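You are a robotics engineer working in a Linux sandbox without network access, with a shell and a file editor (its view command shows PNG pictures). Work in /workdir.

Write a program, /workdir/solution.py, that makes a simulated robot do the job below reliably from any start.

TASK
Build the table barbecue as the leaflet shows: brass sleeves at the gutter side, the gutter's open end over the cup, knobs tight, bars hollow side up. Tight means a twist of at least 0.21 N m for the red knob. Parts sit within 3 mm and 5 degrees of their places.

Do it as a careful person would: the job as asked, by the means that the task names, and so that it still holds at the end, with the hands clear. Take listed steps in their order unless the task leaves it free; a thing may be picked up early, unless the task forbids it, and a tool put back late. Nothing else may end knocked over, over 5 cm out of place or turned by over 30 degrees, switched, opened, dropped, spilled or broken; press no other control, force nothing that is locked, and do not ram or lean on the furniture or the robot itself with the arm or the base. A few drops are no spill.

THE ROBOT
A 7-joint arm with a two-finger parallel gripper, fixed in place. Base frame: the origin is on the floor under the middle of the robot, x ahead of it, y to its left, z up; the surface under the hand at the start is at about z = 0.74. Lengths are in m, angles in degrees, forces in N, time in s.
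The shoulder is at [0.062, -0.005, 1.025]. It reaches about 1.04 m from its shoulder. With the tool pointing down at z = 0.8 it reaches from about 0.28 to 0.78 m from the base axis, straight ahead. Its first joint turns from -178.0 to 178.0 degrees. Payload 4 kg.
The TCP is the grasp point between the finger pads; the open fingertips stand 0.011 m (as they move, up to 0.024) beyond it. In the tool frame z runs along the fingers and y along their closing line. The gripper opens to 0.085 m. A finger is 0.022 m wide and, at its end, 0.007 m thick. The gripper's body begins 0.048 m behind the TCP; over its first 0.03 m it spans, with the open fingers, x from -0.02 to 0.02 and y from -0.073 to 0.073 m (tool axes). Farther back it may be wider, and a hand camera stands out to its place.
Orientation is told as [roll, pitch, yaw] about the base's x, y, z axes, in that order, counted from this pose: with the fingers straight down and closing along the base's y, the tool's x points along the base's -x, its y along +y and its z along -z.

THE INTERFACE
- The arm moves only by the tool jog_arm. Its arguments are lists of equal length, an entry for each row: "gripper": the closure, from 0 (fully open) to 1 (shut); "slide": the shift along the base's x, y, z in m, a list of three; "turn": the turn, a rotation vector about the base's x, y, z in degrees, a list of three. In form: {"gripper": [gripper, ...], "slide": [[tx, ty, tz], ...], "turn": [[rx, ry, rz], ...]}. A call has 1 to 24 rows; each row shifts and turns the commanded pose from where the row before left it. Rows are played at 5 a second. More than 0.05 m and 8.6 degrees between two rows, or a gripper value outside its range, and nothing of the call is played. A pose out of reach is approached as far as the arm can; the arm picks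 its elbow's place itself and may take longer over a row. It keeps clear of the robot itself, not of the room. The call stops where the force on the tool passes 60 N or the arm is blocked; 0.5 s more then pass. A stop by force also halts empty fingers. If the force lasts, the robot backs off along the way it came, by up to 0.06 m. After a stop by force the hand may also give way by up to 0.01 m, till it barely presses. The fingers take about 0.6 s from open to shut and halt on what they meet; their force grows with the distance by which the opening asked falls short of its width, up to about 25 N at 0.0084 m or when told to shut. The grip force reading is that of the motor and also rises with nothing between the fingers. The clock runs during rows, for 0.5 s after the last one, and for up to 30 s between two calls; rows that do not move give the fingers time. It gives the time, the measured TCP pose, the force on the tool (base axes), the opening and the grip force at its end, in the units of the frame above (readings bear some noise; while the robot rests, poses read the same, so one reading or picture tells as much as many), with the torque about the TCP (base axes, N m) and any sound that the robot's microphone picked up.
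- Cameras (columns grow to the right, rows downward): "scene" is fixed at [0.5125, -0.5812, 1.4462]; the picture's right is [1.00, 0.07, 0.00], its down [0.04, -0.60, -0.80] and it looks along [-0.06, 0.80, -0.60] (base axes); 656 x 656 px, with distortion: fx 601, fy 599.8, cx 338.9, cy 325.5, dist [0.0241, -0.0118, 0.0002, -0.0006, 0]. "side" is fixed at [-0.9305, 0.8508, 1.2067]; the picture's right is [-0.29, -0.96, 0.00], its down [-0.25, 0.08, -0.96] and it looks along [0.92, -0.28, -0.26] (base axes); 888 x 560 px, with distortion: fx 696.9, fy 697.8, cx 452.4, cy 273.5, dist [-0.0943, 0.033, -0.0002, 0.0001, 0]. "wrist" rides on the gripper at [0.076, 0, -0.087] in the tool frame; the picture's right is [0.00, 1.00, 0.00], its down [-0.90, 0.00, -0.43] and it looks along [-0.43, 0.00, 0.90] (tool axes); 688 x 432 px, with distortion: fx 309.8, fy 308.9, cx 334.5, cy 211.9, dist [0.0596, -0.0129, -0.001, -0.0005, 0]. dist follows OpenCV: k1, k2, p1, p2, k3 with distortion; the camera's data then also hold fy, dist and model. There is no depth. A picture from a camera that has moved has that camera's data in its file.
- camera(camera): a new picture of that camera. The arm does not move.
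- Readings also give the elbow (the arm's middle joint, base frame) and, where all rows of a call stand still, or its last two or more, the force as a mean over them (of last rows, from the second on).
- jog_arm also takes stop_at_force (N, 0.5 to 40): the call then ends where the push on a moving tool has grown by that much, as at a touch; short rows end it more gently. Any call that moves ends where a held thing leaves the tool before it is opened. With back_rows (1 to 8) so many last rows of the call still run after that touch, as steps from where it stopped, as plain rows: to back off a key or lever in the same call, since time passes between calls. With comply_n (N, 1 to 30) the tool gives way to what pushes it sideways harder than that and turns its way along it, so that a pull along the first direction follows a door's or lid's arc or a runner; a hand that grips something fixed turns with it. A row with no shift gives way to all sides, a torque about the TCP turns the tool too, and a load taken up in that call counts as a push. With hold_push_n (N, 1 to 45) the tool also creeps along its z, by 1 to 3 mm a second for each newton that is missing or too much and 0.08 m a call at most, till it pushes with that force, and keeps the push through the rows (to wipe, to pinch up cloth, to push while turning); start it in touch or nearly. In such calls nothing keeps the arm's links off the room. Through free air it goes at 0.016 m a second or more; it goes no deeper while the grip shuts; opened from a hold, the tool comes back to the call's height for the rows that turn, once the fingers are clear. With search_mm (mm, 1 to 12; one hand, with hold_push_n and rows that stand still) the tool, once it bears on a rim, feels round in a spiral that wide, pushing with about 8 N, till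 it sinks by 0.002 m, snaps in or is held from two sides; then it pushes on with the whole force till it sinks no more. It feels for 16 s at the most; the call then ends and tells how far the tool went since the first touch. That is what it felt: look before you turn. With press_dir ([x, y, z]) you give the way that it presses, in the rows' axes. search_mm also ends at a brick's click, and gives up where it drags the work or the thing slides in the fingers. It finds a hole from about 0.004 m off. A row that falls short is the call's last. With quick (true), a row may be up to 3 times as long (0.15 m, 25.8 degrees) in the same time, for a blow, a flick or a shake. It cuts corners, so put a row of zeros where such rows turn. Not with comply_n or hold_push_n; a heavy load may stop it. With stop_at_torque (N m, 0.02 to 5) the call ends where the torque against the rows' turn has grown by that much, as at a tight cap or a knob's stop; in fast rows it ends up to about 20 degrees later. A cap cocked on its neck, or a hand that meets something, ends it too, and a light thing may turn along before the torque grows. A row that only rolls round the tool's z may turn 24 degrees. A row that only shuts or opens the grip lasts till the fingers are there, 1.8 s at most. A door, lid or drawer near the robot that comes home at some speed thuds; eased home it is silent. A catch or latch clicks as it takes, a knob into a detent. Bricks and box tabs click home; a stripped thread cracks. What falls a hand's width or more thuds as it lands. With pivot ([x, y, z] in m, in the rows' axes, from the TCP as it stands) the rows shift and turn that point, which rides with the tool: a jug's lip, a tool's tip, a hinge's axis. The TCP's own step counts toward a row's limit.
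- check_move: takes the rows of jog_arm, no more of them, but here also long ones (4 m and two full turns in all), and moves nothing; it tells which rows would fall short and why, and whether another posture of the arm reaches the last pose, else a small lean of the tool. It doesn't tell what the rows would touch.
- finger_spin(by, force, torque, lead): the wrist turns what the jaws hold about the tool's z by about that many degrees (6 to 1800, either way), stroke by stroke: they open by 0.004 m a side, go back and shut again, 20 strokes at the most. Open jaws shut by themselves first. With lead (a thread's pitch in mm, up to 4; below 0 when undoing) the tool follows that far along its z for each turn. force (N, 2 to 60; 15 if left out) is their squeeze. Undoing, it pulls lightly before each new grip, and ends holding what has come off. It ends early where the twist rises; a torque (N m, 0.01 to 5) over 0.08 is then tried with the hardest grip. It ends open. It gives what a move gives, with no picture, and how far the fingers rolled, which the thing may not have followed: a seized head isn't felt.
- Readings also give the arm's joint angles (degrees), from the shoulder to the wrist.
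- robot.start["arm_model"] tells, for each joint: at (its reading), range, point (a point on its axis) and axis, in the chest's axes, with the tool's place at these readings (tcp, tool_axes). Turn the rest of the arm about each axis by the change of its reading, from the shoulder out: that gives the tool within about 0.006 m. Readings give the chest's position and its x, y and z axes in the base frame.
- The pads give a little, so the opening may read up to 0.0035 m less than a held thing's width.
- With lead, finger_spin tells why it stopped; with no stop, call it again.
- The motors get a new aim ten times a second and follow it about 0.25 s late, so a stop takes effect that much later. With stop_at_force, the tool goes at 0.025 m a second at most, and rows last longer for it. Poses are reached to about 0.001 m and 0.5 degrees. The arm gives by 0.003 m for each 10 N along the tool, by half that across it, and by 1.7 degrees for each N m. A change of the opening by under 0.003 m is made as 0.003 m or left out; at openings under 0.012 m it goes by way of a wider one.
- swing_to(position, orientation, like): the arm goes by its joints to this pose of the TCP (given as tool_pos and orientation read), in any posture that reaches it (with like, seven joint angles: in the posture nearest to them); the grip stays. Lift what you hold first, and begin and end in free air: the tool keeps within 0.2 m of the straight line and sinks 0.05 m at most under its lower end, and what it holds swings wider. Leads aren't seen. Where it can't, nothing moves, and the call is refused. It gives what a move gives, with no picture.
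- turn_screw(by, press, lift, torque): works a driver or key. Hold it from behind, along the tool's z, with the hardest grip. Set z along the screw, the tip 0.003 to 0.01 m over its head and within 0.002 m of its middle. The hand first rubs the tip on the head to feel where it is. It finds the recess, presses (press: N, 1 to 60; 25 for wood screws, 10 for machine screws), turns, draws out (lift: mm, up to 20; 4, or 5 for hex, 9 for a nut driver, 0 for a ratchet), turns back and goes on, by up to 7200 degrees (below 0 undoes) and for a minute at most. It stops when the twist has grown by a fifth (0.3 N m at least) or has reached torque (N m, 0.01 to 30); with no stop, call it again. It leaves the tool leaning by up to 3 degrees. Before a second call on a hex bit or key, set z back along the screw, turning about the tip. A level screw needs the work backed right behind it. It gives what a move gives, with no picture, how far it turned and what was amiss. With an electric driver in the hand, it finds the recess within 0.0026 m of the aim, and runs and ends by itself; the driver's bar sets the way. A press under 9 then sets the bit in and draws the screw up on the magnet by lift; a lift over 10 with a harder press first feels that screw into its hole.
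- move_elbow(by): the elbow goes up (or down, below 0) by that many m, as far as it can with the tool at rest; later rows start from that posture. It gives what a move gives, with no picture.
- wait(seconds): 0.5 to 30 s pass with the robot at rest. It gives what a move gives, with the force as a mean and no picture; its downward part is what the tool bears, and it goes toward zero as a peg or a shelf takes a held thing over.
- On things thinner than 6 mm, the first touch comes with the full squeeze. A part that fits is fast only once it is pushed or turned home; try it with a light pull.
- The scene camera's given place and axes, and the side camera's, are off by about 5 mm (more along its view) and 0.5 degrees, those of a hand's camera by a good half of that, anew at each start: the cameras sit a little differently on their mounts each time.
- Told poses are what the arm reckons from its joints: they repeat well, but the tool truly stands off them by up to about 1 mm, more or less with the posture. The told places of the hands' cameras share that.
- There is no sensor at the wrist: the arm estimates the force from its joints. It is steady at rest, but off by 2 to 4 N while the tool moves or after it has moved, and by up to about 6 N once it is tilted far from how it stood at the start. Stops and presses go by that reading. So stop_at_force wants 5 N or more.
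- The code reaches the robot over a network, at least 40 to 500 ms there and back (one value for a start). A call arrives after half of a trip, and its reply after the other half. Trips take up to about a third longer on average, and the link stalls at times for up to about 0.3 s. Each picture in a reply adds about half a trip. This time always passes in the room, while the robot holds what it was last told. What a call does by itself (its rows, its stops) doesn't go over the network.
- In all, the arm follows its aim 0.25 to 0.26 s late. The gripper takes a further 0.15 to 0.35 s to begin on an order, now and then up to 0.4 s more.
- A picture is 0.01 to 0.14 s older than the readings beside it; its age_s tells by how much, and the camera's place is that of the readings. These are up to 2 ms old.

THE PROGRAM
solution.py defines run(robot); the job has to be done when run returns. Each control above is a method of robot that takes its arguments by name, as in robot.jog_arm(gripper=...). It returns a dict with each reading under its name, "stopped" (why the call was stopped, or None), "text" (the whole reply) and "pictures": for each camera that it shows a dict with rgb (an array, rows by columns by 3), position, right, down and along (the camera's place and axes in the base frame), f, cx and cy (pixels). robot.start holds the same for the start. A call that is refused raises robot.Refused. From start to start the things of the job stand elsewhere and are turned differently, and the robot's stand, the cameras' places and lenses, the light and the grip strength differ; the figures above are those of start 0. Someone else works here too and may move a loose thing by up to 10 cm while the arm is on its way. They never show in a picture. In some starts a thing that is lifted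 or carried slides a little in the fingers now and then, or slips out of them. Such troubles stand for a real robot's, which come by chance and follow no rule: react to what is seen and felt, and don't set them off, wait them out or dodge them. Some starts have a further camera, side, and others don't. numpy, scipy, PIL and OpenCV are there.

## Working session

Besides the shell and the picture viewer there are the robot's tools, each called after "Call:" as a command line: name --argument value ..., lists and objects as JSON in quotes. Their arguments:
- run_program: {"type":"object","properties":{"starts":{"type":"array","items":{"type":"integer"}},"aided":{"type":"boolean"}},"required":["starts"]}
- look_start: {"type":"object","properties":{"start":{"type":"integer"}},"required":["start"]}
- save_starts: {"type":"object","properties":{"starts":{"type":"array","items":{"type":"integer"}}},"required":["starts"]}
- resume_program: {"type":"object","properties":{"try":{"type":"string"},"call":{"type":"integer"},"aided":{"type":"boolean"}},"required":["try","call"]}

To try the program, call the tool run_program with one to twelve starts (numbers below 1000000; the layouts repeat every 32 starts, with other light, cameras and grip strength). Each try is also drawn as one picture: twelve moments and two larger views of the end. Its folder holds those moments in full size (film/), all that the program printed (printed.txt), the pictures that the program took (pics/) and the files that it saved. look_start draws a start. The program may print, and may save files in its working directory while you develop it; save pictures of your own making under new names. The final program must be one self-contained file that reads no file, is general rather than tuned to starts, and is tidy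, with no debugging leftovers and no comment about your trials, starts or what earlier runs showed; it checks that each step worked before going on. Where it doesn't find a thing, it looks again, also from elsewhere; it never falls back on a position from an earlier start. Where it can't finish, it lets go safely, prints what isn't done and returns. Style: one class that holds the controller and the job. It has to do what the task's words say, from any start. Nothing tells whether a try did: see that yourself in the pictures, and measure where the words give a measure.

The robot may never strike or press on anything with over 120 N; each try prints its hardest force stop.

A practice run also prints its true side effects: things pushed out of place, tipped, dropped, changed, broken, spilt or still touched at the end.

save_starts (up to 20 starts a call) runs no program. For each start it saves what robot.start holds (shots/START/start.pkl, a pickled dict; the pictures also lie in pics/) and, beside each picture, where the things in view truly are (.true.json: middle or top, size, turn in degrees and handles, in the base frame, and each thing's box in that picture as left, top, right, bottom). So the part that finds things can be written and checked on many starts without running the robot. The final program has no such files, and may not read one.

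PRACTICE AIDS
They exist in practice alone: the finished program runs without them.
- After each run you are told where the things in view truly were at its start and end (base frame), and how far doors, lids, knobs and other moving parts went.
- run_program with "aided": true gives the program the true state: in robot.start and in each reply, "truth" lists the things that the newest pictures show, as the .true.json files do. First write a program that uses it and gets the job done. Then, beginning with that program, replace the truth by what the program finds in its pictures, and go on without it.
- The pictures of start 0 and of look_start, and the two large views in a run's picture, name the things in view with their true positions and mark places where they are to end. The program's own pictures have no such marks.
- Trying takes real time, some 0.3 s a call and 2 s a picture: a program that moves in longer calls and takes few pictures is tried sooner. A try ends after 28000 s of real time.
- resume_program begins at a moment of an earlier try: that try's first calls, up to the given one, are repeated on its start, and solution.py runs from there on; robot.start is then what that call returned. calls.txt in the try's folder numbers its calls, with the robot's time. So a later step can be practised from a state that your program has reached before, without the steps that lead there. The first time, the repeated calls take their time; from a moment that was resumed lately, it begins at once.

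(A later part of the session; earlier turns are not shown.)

```bash
cd /workdir && cat src/20_camera.py src/30_find.py
```

```text
    # ------------------------------------------------------------------ pictures

    def view_of(self, picture, width=None):
        """Prepares a picture for measuring; width is the grip's opening, given for the wrist camera."""
        u, _, vt = np.linalg.svd(np.array([picture[k] for k in ('right', 'down', 'along')], float).T)
        rgb = np.asarray(picture['rgb'], np.float32)
        smooth = cv2.GaussianBlur(rgb, (0, 0), 0.7)
        told = self.pose(picture['position'], turn=u @ vt)
        return Obj(rgb=smooth, told=told, width=width, shift=np.eye(4),
                   tool=None if width is None else told @ np.linalg.inv(self.mount),
                   focal=np.array([picture['f'], picture.get('fy', picture['f'])]),
                   centre=np.array([picture['cx'], picture['cy']]),
                   dist=np.array(picture.get('dist', np.zeros(5)), float),
                   dx=cv2.Sobel(smooth, -1, 1, 0, ksize=1, scale=0.5),
                   dy=cv2.Sobel(smooth, -1, 0, 1, ksize=1, scale=0.5))

    def eye(self, view):
        """The camera's pose, with the measured error of its mount."""
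        return view.told @ (view.shift if view.tool is None else self.mount_error)

    def project(self, view, points):
        """Pixels of points of the base frame; those behind or far beside the camera get -1000."""
        eye = self.eye(view)
        q = (points - eye[:3, 3]) @ eye[:3, :3]
        depth = np.maximum(q[..., 2], 1e-4)
        x, y = q[..., 0] / depth, q[..., 1] / depth
        k1, k2, p1, p2, k3 = view.dist
        r = x * x + y * y
        s = 1 + r * (k1 + r * (k2 + r * k3))
        uv = np.stack([x * s + 2 * p1 * x * y + p2 * (r + 2 * x * x),
                       y * s + p1 * (r + 2 * y * y) + 2 * p2 * x * y], -1) * view.focal + view.centre
        uv[r > 2.0] = -1000
        return uv

    @staticmethod
    def sample(image, uv, how=cv2.INTER_LINEAR):
        """Values of an image at pixels given as rows x columns x 2."""
        return cv2.remap(image, uv.astype(np.float32), None, how, borderMode=cv2.BORDER_CONSTANT)

    @staticmethod
    def in_frame(view, uv, margin=4):
        h, w = view.rgb.shape[:2]
        return (uv[..., 0] > margin) & (uv[..., 0] < w - 1 - margin) & (uv[..., 1] > margin) & (uv[..., 1] < h - 1 - margin)

    def covered(self, view, points, things):
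        """True for the points that the hand or one of the things hides in a view."""
        eye = self.eye(view)[:3, 3]
        bodies = [(self.shapes[thing.kind], thing.pose) for thing in things]
        bodies = [(shape.hull, shape.solids, T) for shape, T in bodies]
        if view.tool is not None:
            hand = self.hand_shape(view.width)
            bodies.append((hand.hull, hand.cover, view.tool))
        out = np.zeros(len(points), bool)
        for hull, solids, T in bodies:
            back = np.linalg.inv(T)
            local, source = self.apply(back, points), self.apply(back, eye)
            maybe = self.hidden(hull, local, source) & ~out
            if maybe.any():
                out[maybe] = self.hidden(solids, local[maybe], source)
        return out

    def visible_edges(self, view, shape, T, others=()):
        """The edge samples of a shape at pose T that a view shows, with their pixels and normals."""
        eye = self.eye(view)[:3, 3]
        local, tangents, lines = self.contour(shape, self.apply(np.linalg.inv(T), eye))
        points = self.apply(T, local)
        uv = self.project(view, points)
        keep = self.in_frame(view, uv)
        keep[keep] = ~self.covered(view, points[keep], others)
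        along = self.project(view, points + MM * tangents @ T[:3, :3].T) - uv
        size = np.linalg.norm(along, axis=1)
        keep &= size > 0.3 * MM * view.focal[0] / np.linalg.norm(points - eye, axis=1)
        along = along[keep] / size[keep, None]
        return Obj(view=view, local=local[keep], tangents=tangents[keep], lines=lines[keep], uv=uv[keep],
                   normal=np.c_[-along[:, 1], along[:, 0]])

    def match_edges(self, edges, reach):
        """Looks across each expected edge for the picture's edge: its offset (px) and its weight."""
        view, normal = edges.view, edges.normal
        if not len(normal):
            edges.offset = edges.weight = np.zeros(0)
            return edges
        steps = np.arange(-reach - 0.5, reach + 0.51, 0.5)
        uv = edges.uv[:, None] + normal[:, None] * steps[:, None]
        dx, dy = (self.sample(g, uv, cv2.INTER_CUBIC) for g in (view.dx, view.dy))
        nx, ny = normal[:, 0, None, None], normal[:, 1, None, None]
        across = np.linalg.norm(dx * nx + dy * ny, axis=2)
        along = np.linalg.norm(dy * nx - dx * ny, axis=2)
        contrast = across / (self.sample(view.rgb, uv).mean(2) + 40)
        mid = np.s_[:, 1:-1]
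        peak = (across[mid] >= across[:, :-2]) & (across[mid] > across[:, 2:]) & (across[mid] > 1.6 * along[mid])
        weight = peak * np.clip((contrast[mid] - 0.02) / 0.06, 0, 1)
        best = (weight * contrast[mid] ** 0.5 * np.exp(-(steps[1:-1] / reach) ** 2)).argmax(1)
        rows = np.arange(len(best))
        a, b, c = (across[rows, best + k] for k in range(3))
        edges.offset = steps[best + 1] + 0.25 * np.clip((c - a) / np.maximum(2 * b - a - c, 1e-6), -1, 1)
        edges.weight = weight[rows, best]
        return edges

    def edge_slopes(self, edges, points):
        """How many pixels across its edge a sample moves for each metre along the base axes."""
        eye = self.eye(edges.view)
        q = (points - eye[:3, 3]) @ eye[:3, :3]
        n = edges.normal * edges.view.focal / q[:, 2:]
        return np.c_[n, -(n * q[:, :2]).sum(1) / q[:, 2]] @ eye[:3, :3].T

    def nudge(self, twist):
        return self.pose(twist[:3], turn=Rot.from_rotvec(twist[3:]).as_matrix())

    def fit(self, shape, T, views, free, others=(), reaches=(5, 3, 2, 1.5), mount=False):
        """Moves a shape onto the edges in the views.

        free gives how far it may shift (m) and turn (rad) along its own axes. With mount, the error
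        of the wrist camera's mount is fitted too. Returns the pose and the share of edges found.
        """
        spread = np.r_[np.maximum(free, 1e-7), np.array(MOUNT_SPREAD) if mount else np.full(6, 1e-7)]
        moved = np.zeros(12)
        for reach in reaches:
            found = [self.match_edges(self.visible_edges(v, shape, T, others), reach) for v in views]
            for scale in (0.6, 0.4, 0.3):
                H, g = np.diag(spread ** -2.0), -moved / spread ** 2
                for e in found:
                    points, eye = self.apply(T, e.local), self.eye(e.view)
                    miss = e.offset + ((e.uv - self.project(e.view, points)) * e.normal).sum(1)
                    slope = self.edge_slopes(e, points)
                    J = np.c_[slope @ T[:3, :3], np.cross(points - T[:3, 3], slope) @ T[:3, :3],
                              -slope @ eye[:3, :3], -np.cross(points - eye[:3, 3], slope) @ eye[:3, :3]]
                    w = e.weight / (1 + (miss / (scale * reach)) ** 2) ** 2
                    H += J.T @ (J * w[:, None])
                    g += J.T @ (w * miss)
                step = np.linalg.solve(H, g)
                moved += step
                T = T @ self.nudge(step[:6])
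                if mount:
                    self.mount_error = self.mount_error @ self.nudge(step[6:])
        found = [self.match_edges(self.visible_edges(v, shape, T, others), 1.5) for v in views]
        hits = np.concatenate([e.weight * (np.abs(e.offset) < 1.0) for e in found])
        return Obj(pose=T, seen=len(hits), share=hits.mean() if len(hits) else 0.0, hits=hits,
                   local=np.vstack([e.local for e in found]))

    def ends_match(self, kind, T, views, others=()):
        """How well the edges that run across a long part at pose T suit the views; 0 where none shows."""
        shape = self.shapes[kind]
        across = np.abs(shape.tangents[:, 0]) < 0.5
        ends = Obj(solids=shape.solids, rods=[], points=shape.points[across], tangents=shape.tangents[across],
                   lines=shape.lines[across])
        found = [self.match_edges(self.visible_edges(view, ends, T, others), 2) for view in views]
        return sum((e.weight * np.exp(-e.offset ** 2) - 0.3).sum() for e in found)

    def fit_part(self, kind, T, views, free, others=(), reaches=(8, 5, 3, 2, 1.5), slide=0.0):
        """Fits a part. A long one is also tried up to slide (m) along itself; a round one keeps its yaw."""
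        shape = self.shapes[kind]
        if kind == 'knob':
            fit = max((self.fit(shape, T @ self.pose(yaw=yaw * DEG), views, [*free[:5], 0.2], others, reaches)
                       for yaw in (0, 10, 20)), key=lambda fit: fit.share)
            fit.ridge = self.yaw_of(fit.pose)
            fit.pose = fit.pose @ self.pose(yaw=-self.yaw_of(np.linalg.inv(T) @ fit.pose))
            return fit
        if KINDS[kind].round:
            return self.fit(shape, T, views, [*free[:5], 0], others, reaches)
        if slide:
            T = self.fit(shape, T, views, [0, *free[1:]], others, reaches).pose
            shifts = np.arange(-slide, slide + 0.1 * MM, MM)
            scores = [self.ends_match(kind, T @ self.pose([x, 0, 0]), views, others) - 2 * abs(x) / slide for x in shifts]
            T, reaches = T @ self.pose([shifts[np.argmax(scores)], 0, 0]), reaches[-3:]
        return self.fit(shape, T, views, free, others, reaches)

    # ------------------------------------------------------------------ finding

    def tints(self, view):
        """For each pixel, how likely it is to show each of the TINTS."""
        if not hasattr(view, 'tints'):
            logs = np.log(view.rgb + 8)
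            colour = np.dstack([logs[..., :2] - logs[..., 1:], logs[..., 1]])
            a, c = colour[..., 0], colour[..., 1]
            wood = (view.rgb[..., 0] > 100) & (c > 0.28) & (c < 0.65) & (c - a > 0.05) & (c - a < 0.33)
            camera = view.tool is None
            if wood.mean() > 0.1 or (camera not in self.wood and wood.any()):
                self.wood[camera] = np.median(colour[wood], axis=0)
            colour -= self.wood.get(camera, np.float32([0.25, 0.43, 5.0]))
            odds = {name: (1 + ((colour[..., :2] - np.float32(tint)) ** 2).sum(-1) / (6 * size ** 2)) ** -4 / size ** 2
                    for name, (tint, size) in TINTS.items()}
            dark = np.clip((-colour[..., 2] - 0.6) / 0.3, 0, 1) * (colour[..., 1] < 0.03)
            odds['grey'] += dark * (odds['wood'] + odds['clay'])
            odds['wood'] *= 1 - dark
            odds['clay'] *= 1 - dark
            total = sum(odds.values())
            view.tints = {name: value / total for name, value in odds.items()}
        return view.tints

    def clear_pixels(self, view, things):
        """1 for the pixels that show neither the hand nor one of the things."""
        key = [thing.pose.tobytes() for thing in things]
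        if getattr(view, 'clear_of', None) == key:
            return view.clear
        h, w = view.rgb.shape[:2]
        grid = np.stack(np.meshgrid(np.arange(1.5, w, 4), np.arange(1.5, h, 4)), -1)
        lens = np.array([[view.focal[0], 0, view.centre[0]], [0, view.focal[1], view.centre[1]], [0, 0, 1]])
        rays = cv2.undistortPoints(grid.reshape(-1, 1, 2), lens, view.dist)[:, 0]
        clear = ~self.covered(view, self.apply(self.eye(view), 2 * np.c_[rays, np.ones(len(rays))]), things)
        view.clear = cv2.resize(cv2.erode(clear.reshape(grid.shape[:2]).astype(np.float32), np.ones((3, 3))), (w, h))
        view.clear_of = key
        return view.clear

    def tint_map(self, tint, levels, views, ground, things=()):
        """How much the columns over points of the table show a tint; steep views count most."""
        total, weights = np.zeros(ground.shape[:2], np.float32), np.zeros(ground.shape[:2], np.float32)
        for view in views:
            both = np.dstack([self.tints(view)[tint], self.clear_pixels(view, things)])
            low, high = (self.sample(both, self.project(view, ground + z * MM * UP)) for z in levels)
            rays = self.eye(view)[:3, 3] - ground
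            weight = (np.minimum(low, high)[..., 1] > 0.99) * (rays[..., 2] ** 2 / (rays ** 2).sum(-1)) ** 3
            total += weight * np.minimum(low, high)[..., 0]
            weights += weight
        return total / np.maximum(weights, 1e-4)

    def ground(self, frame, xs, ys, margin=0.0):
        """A grid over the table: its coordinates in a level frame, and its points."""
        X, Y = np.meshgrid(*[np.arange(low - margin, high + margin, CELL) for low, high in (xs, ys)])
        return X, Y, self.apply(frame, np.dstack([X, Y, np.zeros_like(X)]))

    @staticmethod
    def stencil(kind, yaw):
        """A filter that gives 1 for a kind's footprint with bare table around it."""
        length, width = KINDS[kind].size
        n = math.ceil((math.hypot(length, width) / 2 + 16) * MM / CELL)
        X, Y = np.meshgrid(*[np.arange(-n, n + 1) * CELL / MM] * 2)
        x, y = np.abs(X * math.cos(yaw) + Y * math.sin(yaw)), np.abs(Y * math.cos(yaw) - X * math.sin(yaw))
        out = np.hypot(x, y) - width / 2 if length == width else np.maximum(x - length / 2, y - width / 2)
        stress = 1 + 2 * (x > length / 2 - 10)
        inside, band = np.clip(0.5 - out / 2, 0, 1) * stress, np.clip(4 - np.abs(out - 6), 0, 1) * stress
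        return (inside / inside.sum() - band / band.sum()).astype(np.float32)

    def candidates(self, kind, views, frame, xs, ys, count, things=()):
        """The poses within xs and ys (m, in a level frame) where the colours suit a kind of part best."""
        X, Y, ground = self.ground(frame, xs, ys, KINDS[kind].size[0] * MM / 2 + 0.02)
        tint = self.tint_map(KINDS[kind].tint, KINDS[kind].levels, views, ground, things)
        if self.table is not None:
            tint *= self.on_table(ground)
        best, turn = np.full(X.shape, -1.0), np.zeros(X.shape)
        for yaw in [0.0] if KINDS[kind].round else np.arange(0, 180, 2.5) * DEG:
            score = cv2.filter2D(tint, -1, self.stencil(kind, yaw))
            turn[score > best] = yaw
            best = np.maximum(best, score)
        best[(X < xs[0]) | (X > xs[1]) | (Y < ys[0]) | (Y > ys[1])] = -1
        found = []
        while len(found) < count and best.max() > 0.12:
            at = np.unravel_index(best.argmax(), best.shape)
            found.append(Obj(pose=frame @ self.pose([X[at], Y[at], 0], turn[at]), score=best[at]))
            dx, dy, c, s = X - X[at], Y - Y[at], math.cos(turn[at]), math.sin(turn[at])
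            length, width = np.array(KINDS[kind].size) * MM
            best[(np.abs(dx * c + dy * s) < 0.7 * length) & (np.abs(dy * c - dx * s) < 0.7 * width)] = -1
        return found

    def on_table(self, points, margin=0.0):
        local = self.apply(np.linalg.inv(self.table.pose), points)[..., :2]
        return ((local > self.table.bounds[0] + margin) & (local < self.table.bounds[1] - margin)).all(-1)

    def measure_table(self, views):
        """The table's bounds, in a frame that lies where the base now stands."""
        X, Y, ground = self.ground(self.base.pose, (-0.9, 0.9), (-0.5, 0.4))
        wood = self.tint_map('wood', (0, 0), views, ground) > 0.6
        xs, ys = X[0, wood.sum(0) > 30], Y[wood.sum(1) > 60, 0]
        self.table = Obj(pose=self.base.pose, bounds=np.array([[xs.min(), ys.min()], [xs.max(), ys.max()]]))

    def find_leaflet(self, scene, views):
        """The leaflet behind the base, by its outline."""
        shape, free = self.shapes['leaflet'], [0.05, 0.05, 0, 0.01, 0, 0.15]
        starts = [self.base.pose @ self.pose([x, y, 0], yaw * DEG)
                  for x in np.arange(-0.12, 0.13, 0.04) for y in (0.12, 0.155, 0.19) for yaw in (-6, 6)]
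        rough = max((self.fit(shape, T, [scene], free, reaches=(16, 10, 6, 4)) for T in starts), key=lambda f: f.share)
        best = max((self.fit(shape, rough.pose @ self.pose([0, y, 0]), views, free, [self.base], (12, 8, 4, 2))
                    for y in (-0.015, 0, 0.015)), key=lambda f: f.share)
        self.log('leaflet', rough.share, self.show(rough.pose), best.share, best.seen, self.show(best.pose))  # dev
        self.leaflet = Obj(kind='leaflet', pose=best.pose)

    def fit_lying(self, kind, T, views, others, slack=0.005, reaches=(5, 3, 2, 1.5), slide=0.0):
        """Fits a part that rests on something level."""
        return self.fit_part(kind, T, views, [slack, slack, 0, 0, 0, 6 * slack], others, reaches, slide)

    def gutter_way(self, T, views, others):
        """The gutter's pose, turned end for end if its open end shows on the other side."""
        ways = [self.fit_lying('gutter', T @ self.pose(yaw=yaw), views, others, 0.002, (3, 2, 1.5)).pose for yaw in (0, math.pi)]
        self.log('   gutter way', [round(self.ends_match('gutter', way, views, others), 1) for way in ways])  # dev
        return max(ways, key=lambda way: self.ends_match('gutter', way, views, others))

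    def steepest(self, views, T, count):
        """The views that look most steeply at a place and have it in the clear."""
        def rank(view):
            ray = self.eye(view)[:3, 3] - T[:3, 3]
            shown = self.in_frame(view, self.project(view, T[:3, 3][None]), 15)[0]
            return 2 * (shown and not self.covered(view, T[:3, 3][None], [self.leaflet])[0]) + ray[2] / np.linalg.norm(ray)
        return sorted(views, key=rank)[-count:]

    def missing(self, kind):
        return KINDS[kind].count - sum(part.kind == kind for part in self.parts)

    def find_parts(self, views, xs, ys):
        """Looks within xs and ys (table's frame) for the parts that the list lacks, the long ones first."""
        for small in (False, True):
            found = []
            for kind in list(KINDS)[1:]:
                if KINDS[kind].round == small and self.missing(kind) > 0:
                    for guess in self.candidates(kind, views, self.table.pose, xs, ys, self.missing(kind) + 5, self.things()):
                        fit = self.fit_lying(kind, guess.pose, self.steepest(views, guess.pose, 3), self.things())
                        self.log('   ', kind, guess.score, fit.share, fit.seen, self.show(fit.pose))  # dev
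                        if fit.seen > 40 and (fit.share > 0.33 and guess.score > 0.3 and (kind == 'knob' or not small)
                                              or fit.share > 0.45 and small):
                            found.append((fit.share + guess.score, kind, fit.pose))
            for _, kind, T in sorted(found, key=lambda entry: -entry[0]):
                if self.missing(kind) > 0 and not any(self.overlap(kind, T, part) for part in self.parts):
                    T = self.gutter_way(T, views, self.things()) if kind == 'gutter' else T
                    self.parts.append(Obj(kind=kind, pose=T, place=None))

    def overlap(self, kind, T, thing):
        """Whether a part at pose T would stand inside a thing."""
        inner, outer = self.shapes[kind], self.shapes[thing.kind]
        spine = np.linspace([inner.low[0], 0, inner.high[2]], [inner.high[0], 0, inner.high[2]], 40) * (0.9, 0, 0.5)
        spine = self.apply(np.linalg.inv(thing.pose) @ T, spine)
        return ((spine > outer.low) & (spine < outer.high)).all(1).mean() > 0.15

    def things(self, but=None):
        return [self.base, self.leaflet] + [part for part in self.parts if part is not but]
```

```bash
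cd /workdir && cat src/40_arm.py src/50_survey.py
```

```text
    # ------------------------------------------------------------------ arm

    def hand_pose(self, position, yaw, lean=(0, 0, 0)):
        """The tool pose with the fingers down, turned by yaw and then leant by a rotation vector."""
        turn = Rot.from_rotvec(lean) * Rot.from_euler('z', yaw)
        return self.pose(position, turn=turn.as_matrix() @ FINGERS_DOWN)

    def yaw_and_lean(self, T):
        axis = np.cross(-UP, T[:3, 2])
        size = np.linalg.norm(axis)
        lean = axis * math.atan2(size, -T[2, 2]) / max(size, 1e-9)
        return self.yaw_of(Rot.from_rotvec(-lean).as_matrix() @ T[:3, :3] @ FINGERS_DOWN), lean

    def bearing(self, position):
        return math.atan2(position[1] - self.shoulder[1], position[0] - self.shoulder[0])

    def wrist_turn(self, T):
        """About the last joint's angle (rad) at a tool pose; 0 has the camera away from the robot."""
        return wrap(self.yaw_and_lean(T)[0] - self.bearing(T[:3, 3]) + math.pi)

    def stretch(self, T):
        """The distance from the shoulder to the wrist at a tool pose."""
        return np.linalg.norm(T[:3, 3] - HAND_LENGTH * T[:3, 2] - self.shoulder)

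    def reachable(self, T):
        return STRETCH[0] < self.stretch(T) < STRETCH[1] and abs(self.wrist_turn(T)) < WRIST_TURN

    def note(self, reply):
        """Keeps a reply's readings; where the arm stopped or fell short, it is aimed where it is."""
        self.state = reply
        turn = Rot.from_euler('xyz', reply['orientation'], degrees=True).as_matrix() @ FINGERS_DOWN
        self.tool = self.pose(reply['tool_pos'] + self.bias, turn=turn)
        self.width = reply['gripper_width']
        if reply['stopped'] or self.aim is None or not self.near(self.tool, self.aim, 12 * MM, 4):
            self.aim = self.tool.copy()
        return reply

    def near(self, A, B, distance, degrees):
        return np.linalg.norm(A[:3, 3] - B[:3, 3]) < distance and self.angle_between(A, B) < degrees

    def within_reach(self, T):
        """A tool pose, moved level towards or away from the shoulder as far as it takes to reach it."""
        wrist = T[:3, 3] - HAND_LENGTH * T[:3, 2] - self.shoulder
        out = math.hypot(wrist[0], wrist[1])
        allowed = math.sqrt(max(np.clip(np.linalg.norm(wrist), *STRETCH) ** 2 - wrist[2] ** 2, 0))
        return self.shifted(T, (allowed / out - 1) * wrist * (1, 1, 0))

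    def path(self, start, goal, pace):
        """Poses from start to goal, pace (m) apart at most, round the shoulder and clear of the wrist's stop."""
        (yaw0, lean0), (yaw1, lean1) = self.yaw_and_lean(start), self.yaw_and_lean(goal)
        lean0, lean1 = Rot.from_euler('z', -yaw0).apply(lean0), Rot.from_euler('z', -yaw1).apply(lean1)
        p0, p1 = start[:3, 3], goal[:3, 3]
        sweep = wrap(self.bearing(p1) - self.bearing(p0))
        wrist = self.wrist_turn(start)
        if abs(wrist) > 2.4:
            joint = self.state['joint angles'][6] * DEG
            wrist = joint + wrap(wrist - joint) if self.angle_between(start, self.tool) < 10 else wrist
        turn = self.wrist_turn(goal) - wrist + sweep
        if self.angle_between(start, goal) < 12 and abs(sweep) < 0.2:
            turn = wrap(yaw1 - yaw0)
        r0, r1 = (np.linalg.norm((p - self.shoulder)[:2]) for p in (p0, p1))
        length = math.hypot(np.linalg.norm(p1 - p0), 0.3 * sweep * max(r0, r1) * (abs(sweep) > 0.5))
        n = max(1, math.ceil(length / pace - 1e-6), math.ceil((abs(turn) + np.linalg.norm(lean1 - lean0)) / (8 * DEG)))
        poses = []
        for t in np.arange(1, n + 1) / n:
            p = p0 + t * (p1 - p0)
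            if abs(sweep) > 0.5:
                a, r = self.bearing(p0) + t * sweep, r0 + t * (r1 - r0)
                p[:2] = self.shoulder[:2] + r * np.array([math.cos(a), math.sin(a)])
            yaw = yaw0 + t * turn
            poses.append(self.hand_pose(p, yaw, Rot.from_euler('z', yaw).apply(lean0 + t * (lean1 - lean0))))
        return poses

    def room(self, T):
        """The clearance of the hand, and of what it holds, at a tool pose."""
        things = self.things(but=self.held and self.held.part)
        least = self.clearance(self.hand_shape(self.width), T, things)
        if self.held:
            least = min(least, self.clearance(self.shapes[self.held.part.kind], T @ self.held.grip, things))
        return least

    def travel(self, goal):
        """Goes to a pose through free air. True if it got there, with what it held."""
        pace = 0.03 if self.held else 0.04
        for _ in range(2):
            if not self.near(self.tool, self.aim, 2 * MM, 1):
                self.aim = self.tool.copy()
            stop = self.move(*self.route(goal, 0.6 * pace), pace=pace)
            if stop: self.log('NOTE travel', stop[:60], np.round(self.state['joint angles']))  # dev
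            if self.held and not self.holding():
                return False
            if not stop:
                return True
            self.rise(0.03)
            self.straighten()
        return False

    def straighten(self):
        """Brings a twisted arm into its plain posture, with the elbow up; it does so high over the table."""
        joints = self.state['joint angles']
        if joints[1] > 0 and abs(joints[2]) < 50:
            return
        self.rise(max(TABLE + 0.33 - self.tool[2, 3], 0.0))
        bearing, wrist = self.bearing(self.tool[:3, 3]), float(np.clip(joints[6], -120, 120))
        position = [*(self.shoulder[:2] + 0.4 * np.array([math.cos(bearing), math.sin(bearing)])), TABLE + 0.33]
        yaw = wrap(bearing - math.pi + wrist * DEG) / DEG
        try:
            self.note(self.robot.swing_to(position=position, orientation=[0, 0, yaw],
                                          like=[bearing / DEG, 20, 0, 85, 0, 75, wrist]))
        except self.robot.Refused:
            self.log('NOTE swing refused')  # dev
            return
        self.aim = self.tool.copy()
        self.log('NOTE straightened', np.round(joints), np.round(self.state['joint angles']), self.state['stopped'])  # dev

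    def route(self, goal, pace):
        """Poses that lead up as far as it takes, low over all that stands in the way, and straight down to a goal."""
        way = [self.aim] + self.path(self.aim, goal, pace)
        rises = []
        for T in way:
            rise = 0.0
            while rise < 0.2 and self.room(self.within_reach(self.shifted(T, rise * UP))) < 0.016:
                rise += 0.008
            rises.append(T[2, 3] + rise)
        steps = np.arange(len(way))
        heights = [np.max(rises - 0.012 * np.maximum(np.abs(steps - k) - 2, 0)) for k in steps]
        heights = np.maximum([T[2, 3] for T in way], np.minimum(heights, max(rises)))
        way = [self.within_reach(self.shifted(T, (z - T[2, 3]) * UP)) for T, z in zip(way, heights)]
        return [way[0], *way, way[-1], goal]

    def rise(self, height, **options):
        return self.move(self.within_reach(self.shifted(self.aim, height * UP)), **options)

    def play(self, poses, **options):
        """Sends poses as rows; returns why the arm stopped, or None."""
        for k in range(0, len(poses), 24):
            chain = [self.aim] + poses[k:k + 24]
            steps = list(zip(chain, chain[1:]))
            self.aim = chain[-1]
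            self.note(self.robot.jog_arm(
                gripper=[self.closure] * len(steps),
                slide=[(b[:3, 3] - a[:3, 3]).tolist() for a, b in steps],
                turn=[Rot.from_matrix(b[:3, :3] @ a[:3, :3].T).as_rotvec(degrees=True).tolist() for a, b in steps],
                **options))
            if self.trace: self.log('      jog', len(steps), ((self.tool - chain[-1])[:3, 3] / MM).round(1), 'moved', ((chain[-1] - chain[0])[:3, 3] / MM).round(1), '%.2f' % self.angle_between(self.tool, chain[-1]), self.state['stopped'])  # dev
            if self.state['stopped'] or self.aim is not chain[-1]:
                return self.state['stopped'] or 'fell short'
        return None

    def move(self, *goals, pace=0.04, **options):
        poses = []
        for goal in goals:
            poses += self.path(poses[-1] if poses else self.aim, goal, pace)
        return self.play(poses, **options)

    @staticmethod
    def shifted(T, shift):
        T = T.copy()
        T[:3, 3] += shift
        return T

    def set_opening(self, width):
        self.closure = float(np.clip(1 - width / FULL_OPENING, 0, 1))
        self.play([self.aim])

    def settle(self, goal, tolerance, **options):
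        """Brings the measured pose onto a goal nearby. False if something stopped it."""
        if self.move(self.shifted(goal, (self.aim - self.tool)[:3, 3]), pace=0.01, **options):
            return False
        for _ in range(3):
            if self.near(self.tool, goal, tolerance, 0.2):
                break
            error = Rot.from_matrix(goal[:3, :3] @ self.tool[:3, :3].T).as_rotvec()
            turn = Rot.from_rotvec(0.7 * error).as_matrix() @ self.aim[:3, :3]
            self.move(self.pose(self.aim[:3, 3] + 0.7 * (goal - self.tool)[:3, 3], turn=turn))
        return True

    def look(self, camera='wrist'):
        picture = self.robot.camera(camera=camera)['pictures'][camera]
        if camera != 'wrist':
            return self.view_of(picture)
        self.match_readings(picture['position'])
        return self.view_of(picture, self.width)

    def match_readings(self, camera):
        """Splits the way from the tool's reading to the camera's told place into the mount and a fixed bias."""
        self.sightings.append(np.c_[self.tool[:3, :3], np.eye(3), np.array(camera) - self.state['tool_pos']])
        rows = np.vstack(self.sightings + [0.3 * np.eye(3, 7, 3)])
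        self.mount[:3, 3], self.bias = np.linalg.lstsq(rows[:, :6], rows[:, 6], rcond=None)[0].reshape(2, 3)
        self.tool[:3, 3] = self.state['tool_pos'] + self.bias

    def viewpoint(self, target, height, turn=0.0):
        """A tool pose, height (m) over the table, that has a point in the clear middle of the wrist picture."""
        bearing, out = self.bearing(target), np.linalg.norm((target - self.shoulder)[:2])
        away = np.array([math.cos(bearing), math.sin(bearing), 0])
        lean = np.clip((out - 0.38) / 0.3, 0, 1.3) * 25 * DEG * (1 if abs(turn) < 1 else 0.4)
        T = self.hand_pose([0, 0, TABLE + height], bearing - math.pi + turn, lean * np.cross(away, UP))
        eye = T @ self.mount
        ray = eye[:3, :3] @ [0, -0.12, 1]
        seen = eye[:3, 3] + ray * (target[2] - eye[2, 3]) / ray[2]
        return self.within_reach(self.shifted(T, (target - seen) * (1, 1, 0)))

    def look_at(self, target, height, turn=0.0):
        goal = self.viewpoint(np.asarray(target), height, turn)
        self.travel(goal) if self.leaflet else self.move(goal)
        return self.look()

    def views_of(self, target):
        """Wrist pictures of a point from three sides."""
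        self.closure = 0.0
        turns = [60, 0, -60][::1 if self.wrist_turn(self.aim) > 0 else -1]
        return [self.look_at(target, 0.22, turn * DEG) for turn in turns]

    # ------------------------------------------------------------------ survey

    def guess_base(self, views, xs, ys):
        """The best fit of the base within xs and ys (m, robot's frame), or None."""
        fits = [self.fit(self.shapes['base'], guess.pose @ self.pose(yaw=flip), views,
                         [0.02, 0.02, 0.003, 0.004, 0.004, 0.05], reaches=(10, 7, 5, 4, 3, 2))
                for guess in self.candidates('base', views, self.pose(TABLE * UP), xs, ys, 3) for flip in (0, math.pi)]
        best = max(fits, key=lambda fit: fit.share * min(fit.seen, 400), default=None)
        self.log('guess', [round(f.share, 2) for f in fits])  # dev
        return self.pose([*best.pose[:2, 3], TABLE], self.yaw_of(best.pose)) if best and best.share > 0.26 else None

    def measure_base(self, rough):
        """Looks at the base from five sides, which also tells how the wrist camera sits. True if it was there."""
        turns = [130, 60, 0, -60, -130][::1 if self.wrist_turn(self.aim) > 0 else -1]
        views = [self.look_at(rough[:3, 3] + 0.03 * UP, 0.2, turn * DEG) for turn in turns]
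        x, y = rough[:2, 3]
        guesses = self.candidates('base', views, self.pose(TABLE * UP), (x - 0.12, x + 0.12), (y - 0.12, y + 0.12), 1)
        results, known = [], self.mount_error
        for T in [guess.pose @ self.pose(yaw=flip) for guess in guesses for flip in (0, math.pi)]:
            self.mount_error = np.eye(4)
            fit = self.fit(self.shapes['base'], T, views, [0.01, 0.01, 0, 0, 0, 0.03],
                           [Obj(kind=part.kind, pose=T @ part.place.local) for part in self.parts if part.place],
                           (10, 8, 6, 5, 4, 3, 2, 2, 1.5), mount=True)
            front = fit.hits[fit.local[:, 1] < -0.1]
            results.append((front.mean(), fit, self.mount_error))
            self.log('base', fit.share, front.mean(), self.show(fit.pose, np.eye(4)), self.show(self.mount_error, np.eye(4)))  # dev
        _, fit, self.mount_error = max(results, key=lambda result: result[0], default=(0, None, known))
        if fit is None or fit.share < 0.5:
            self.mount_error = known
            return None
        self.note_base(fit.pose)
        return views

    def note_base(self, T):
        """Takes a new pose of the base; the parts in place go along."""
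        self.base = Obj(kind='base', pose=self.pose([*T[:2, 3], TABLE], self.yaw_of(T)))
        for part in self.parts:
            if part.place:
                part.pose = self.base.pose @ part.place.local

    def follow_base(self, views):
        """Checks in pictures of it that the base has not shifted, and follows it if it has."""
        fit = self.fit(self.shapes['base'], self.base.pose, views, [0.004, 0.004, 0, 0, 0, 0.01], self.parts,
                       (10, 8, 6, 4, 3, 2))
        self.log('NOTE follow', fit.share, self.show(fit.pose))  # dev
        if fit.share < 0.35:
            self.find_base(self.look('scene'))
        elif not self.near(fit.pose, self.base.pose, 1.5 * MM, 0.3):
            self.note_base(fit.pose)

    def find_base(self, scene):
        """Finds the base, by the scene camera or else by a sweep of the wrist camera. Returns the views of it."""
        area = (-0.2, 1.0), (-0.9, 0.9)
        rough = self.guess_base([scene], *area)
        views = rough is not None and self.measure_base(rough)
        if not views:
            sweep = [self.look_at([*(self.shoulder[:2] + 0.55 * np.array([math.cos(a), math.sin(a)])), TABLE], 0.3)
                     for a in np.arange(-60, 91, 30) * DEG]
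            rough = self.guess_base(sweep, *area)
            views = rough is not None and self.measure_base(rough)
        return views

    def table_views(self, turn=0.0):
        """Wrist pictures that cover the table."""
        spots = [(-0.46, -0.08), (-0.28, -0.15), (0, -0.22), (0.28, -0.15), (0.47, -0.08), (0.32, 0.08)]
        spots = self.apply((self.table or self.base).pose, np.c_[spots, np.zeros(len(spots))])
        if np.linalg.norm(spots[0] - self.aim[:3, 3]) > np.linalg.norm(spots[-1] - self.aim[:3, 3]):
            spots = spots[::-1]
        return [self.look_at(spot, 0.26, turn) for spot in spots]

    def survey(self):
        """Finds the base, the leaflet, the table and the parts. False without the base."""
        self.set_opening(FULL_OPENING)
        self.straighten()
        views = self.find_base(self.view_of(self.robot.start['pictures']['scene']))
        if not views:
            return False
        views += self.table_views()
        self.measure_table(views)
        self.find_leaflet(self.look('scene'), views)
        if not self.rescan(views, self.table.bounds):
            self.look_again(turns=(-70, 0))
        for part in self.parts:  # dev
            self.log(part.kind, self.show(part.pose))  # dev
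        return True

    def on_its_foot(self, T):
        """Whether a part at pose T stands level on the table."""
        return abs(T[2, 3] - TABLE) < 0.002 and T[2, 2] > math.cos(3 * DEG)

    def rescan(self, views, bounds):
        """Forgets the parts on the table within bounds (table's frame) and finds them anew. True if none is missing."""
        def within(part):
            at = self.apply(np.linalg.inv(self.table.pose), part.pose[:3, 3])[:2]
            return self.on_its_foot(part.pose) and (at > bounds[0]).all() and (at < bounds[1]).all()

        self.parts = [part for part in self.parts if not within(part)]
        self.find_parts(views, *(bounds + [[-0.01], [0.01]]).T)
        self.log('rescan', {kind: self.missing(kind) for kind in list(KINDS)[1:] if self.missing(kind)})  # dev
        return not any(self.missing(kind) for kind in list(KINDS)[1:])

    def look_again(self, turns=(0, -70)):
        """Goes over the whole table, from one side after another while a part is missing."""
        self.closure = 0.0
        views = []
        for turn in turns:
            views += self.table_views(turn * DEG)
            if self.rescan(views, self.table.bounds):
                return

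    def heights(self, points, things):
        """The height of what lies under points, leaving the posts out."""
        heights = np.full(len(points), TABLE)
        for thing in things:
            for solid in self.shapes[thing.kind].solids:
                if thing is not self.base or solid.rod is None:
                    planes = solid.planes @ np.linalg.inv(thing.pose)
                    slopes = np.where(np.abs(planes[:, 2]) < 1e-6, 1e-6, planes[:, 2])
                    z = -(points[:, :2] @ planes[:, :2].T + planes[:, 3]) / slopes
                    top, bottom = z[:, slopes > 0].min(1), z[:, slopes < 0].max(1)
                    heights = np.where(top > bottom, np.maximum(heights, top), heights)
        return heights

    def dropped(self, kind, T, things):
        """The pose in which a part would come to rest if let down from T."""
        T = self.pose(T[:3, 3], self.yaw_of(T))
        length, width = np.array(KINDS[kind].size) * MM * (0.3 if KINDS[kind].round else 0.49)
        x, y = (grid.ravel() for grid in np.meshgrid(np.linspace(-length, length, 41), (-width, 0, width)))
        heights = self.heights(self.apply(T, np.c_[x, y, 0 * x]), things)
        slopes = np.zeros(1) if KINDS[kind].round else np.linspace(-0.5, 0.5, 101)
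        middles = (heights - slopes[:, None] * x).max(1)
        best = np.argmin(middles + 1e-4 * np.abs(slopes))
        T[2, 3] = middles[best]
        return T @ self.nudge([0, 0, 0, 0, -math.atan(slopes[best]), 0])

    def find_askew(self, kind, last, place, views):
        """The pose of a part that has come to rest near where it last was, or at its place; else None."""
        things, steps = self.things(), np.arange(-3, 4) * 0.01
        if KINDS[kind].round:
            starts = [self.pose([x, y, 0]) for x in steps for y in steps]
        else:
            starts = [self.pose([x, y, 0], yaw * DEG) for x in steps[1::2] for y in steps for yaw in (-5, 0, 5)]
        starts = [self.dropped(kind, last @ T, things) for T in starts]
        starts += [self.shifted(place, z * UP) for z in (0, 0.005, 0.01) if self.near(last, place, 0.08, 180)]
        shape, free = self.shapes[kind], [0.006, 0.006, 0.004, 0.1, 0.05, 0.05 * (not KINDS[kind].round)]
        rough = sorted((self.fit(shape, T, views, free, things, (9, 5)) for T in starts), key=lambda fit: -fit.hits.sum())
        fits = [self.fit_part(kind, fit.pose, views, free, things, (5, 3, 2, 1.5), 0.02) for fit in rough[:6]]
        self.log('NOTE askew', ['%.2f/%d' % (fit.share, fit.seen) for fit in fits[:3]])  # dev
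        fits = [fit for fit in fits if fit.share > 0.5 and fit.seen > 80
                and not any(self.overlap(kind, fit.pose, part) for part in self.parts if part.kind == kind)]
        return max(fits, key=lambda fit: fit.hits.sum()).pose if fits else None

    def search(self, part, last, step):
        """Finds a part again that was last known at a pose. Returns it if it lies askew or on the base."""
        self.parts = [other for other in self.parts if other is not part]
        spot = np.array([*last[:2, 3], self.heights(last[None, :3, 3], self.things())[0]])
        views = self.views_of(spot)
        if np.linalg.norm(spot - self.base.pose[:3, 3]) < 0.2:
            self.follow_base(views)
        pose = self.find_askew(part.kind, last, self.base.pose @ step.local, views)
        askew = pose is not None and pose[2, 3] > TABLE + 0.003
        if askew:
            self.log('NOTE found askew', self.show(pose))  # dev
            part.pose = self.gutter_way(pose, views, self.things()) if part.kind == 'gutter' else pose
            self.parts.append(part)
        middle = self.apply(np.linalg.inv(self.table.pose), spot)[:2]
        if not self.rescan(views, np.clip([middle - 0.13, middle + 0.13], *self.table.bounds)):
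            self.look_again()
        return part if askew else None
```

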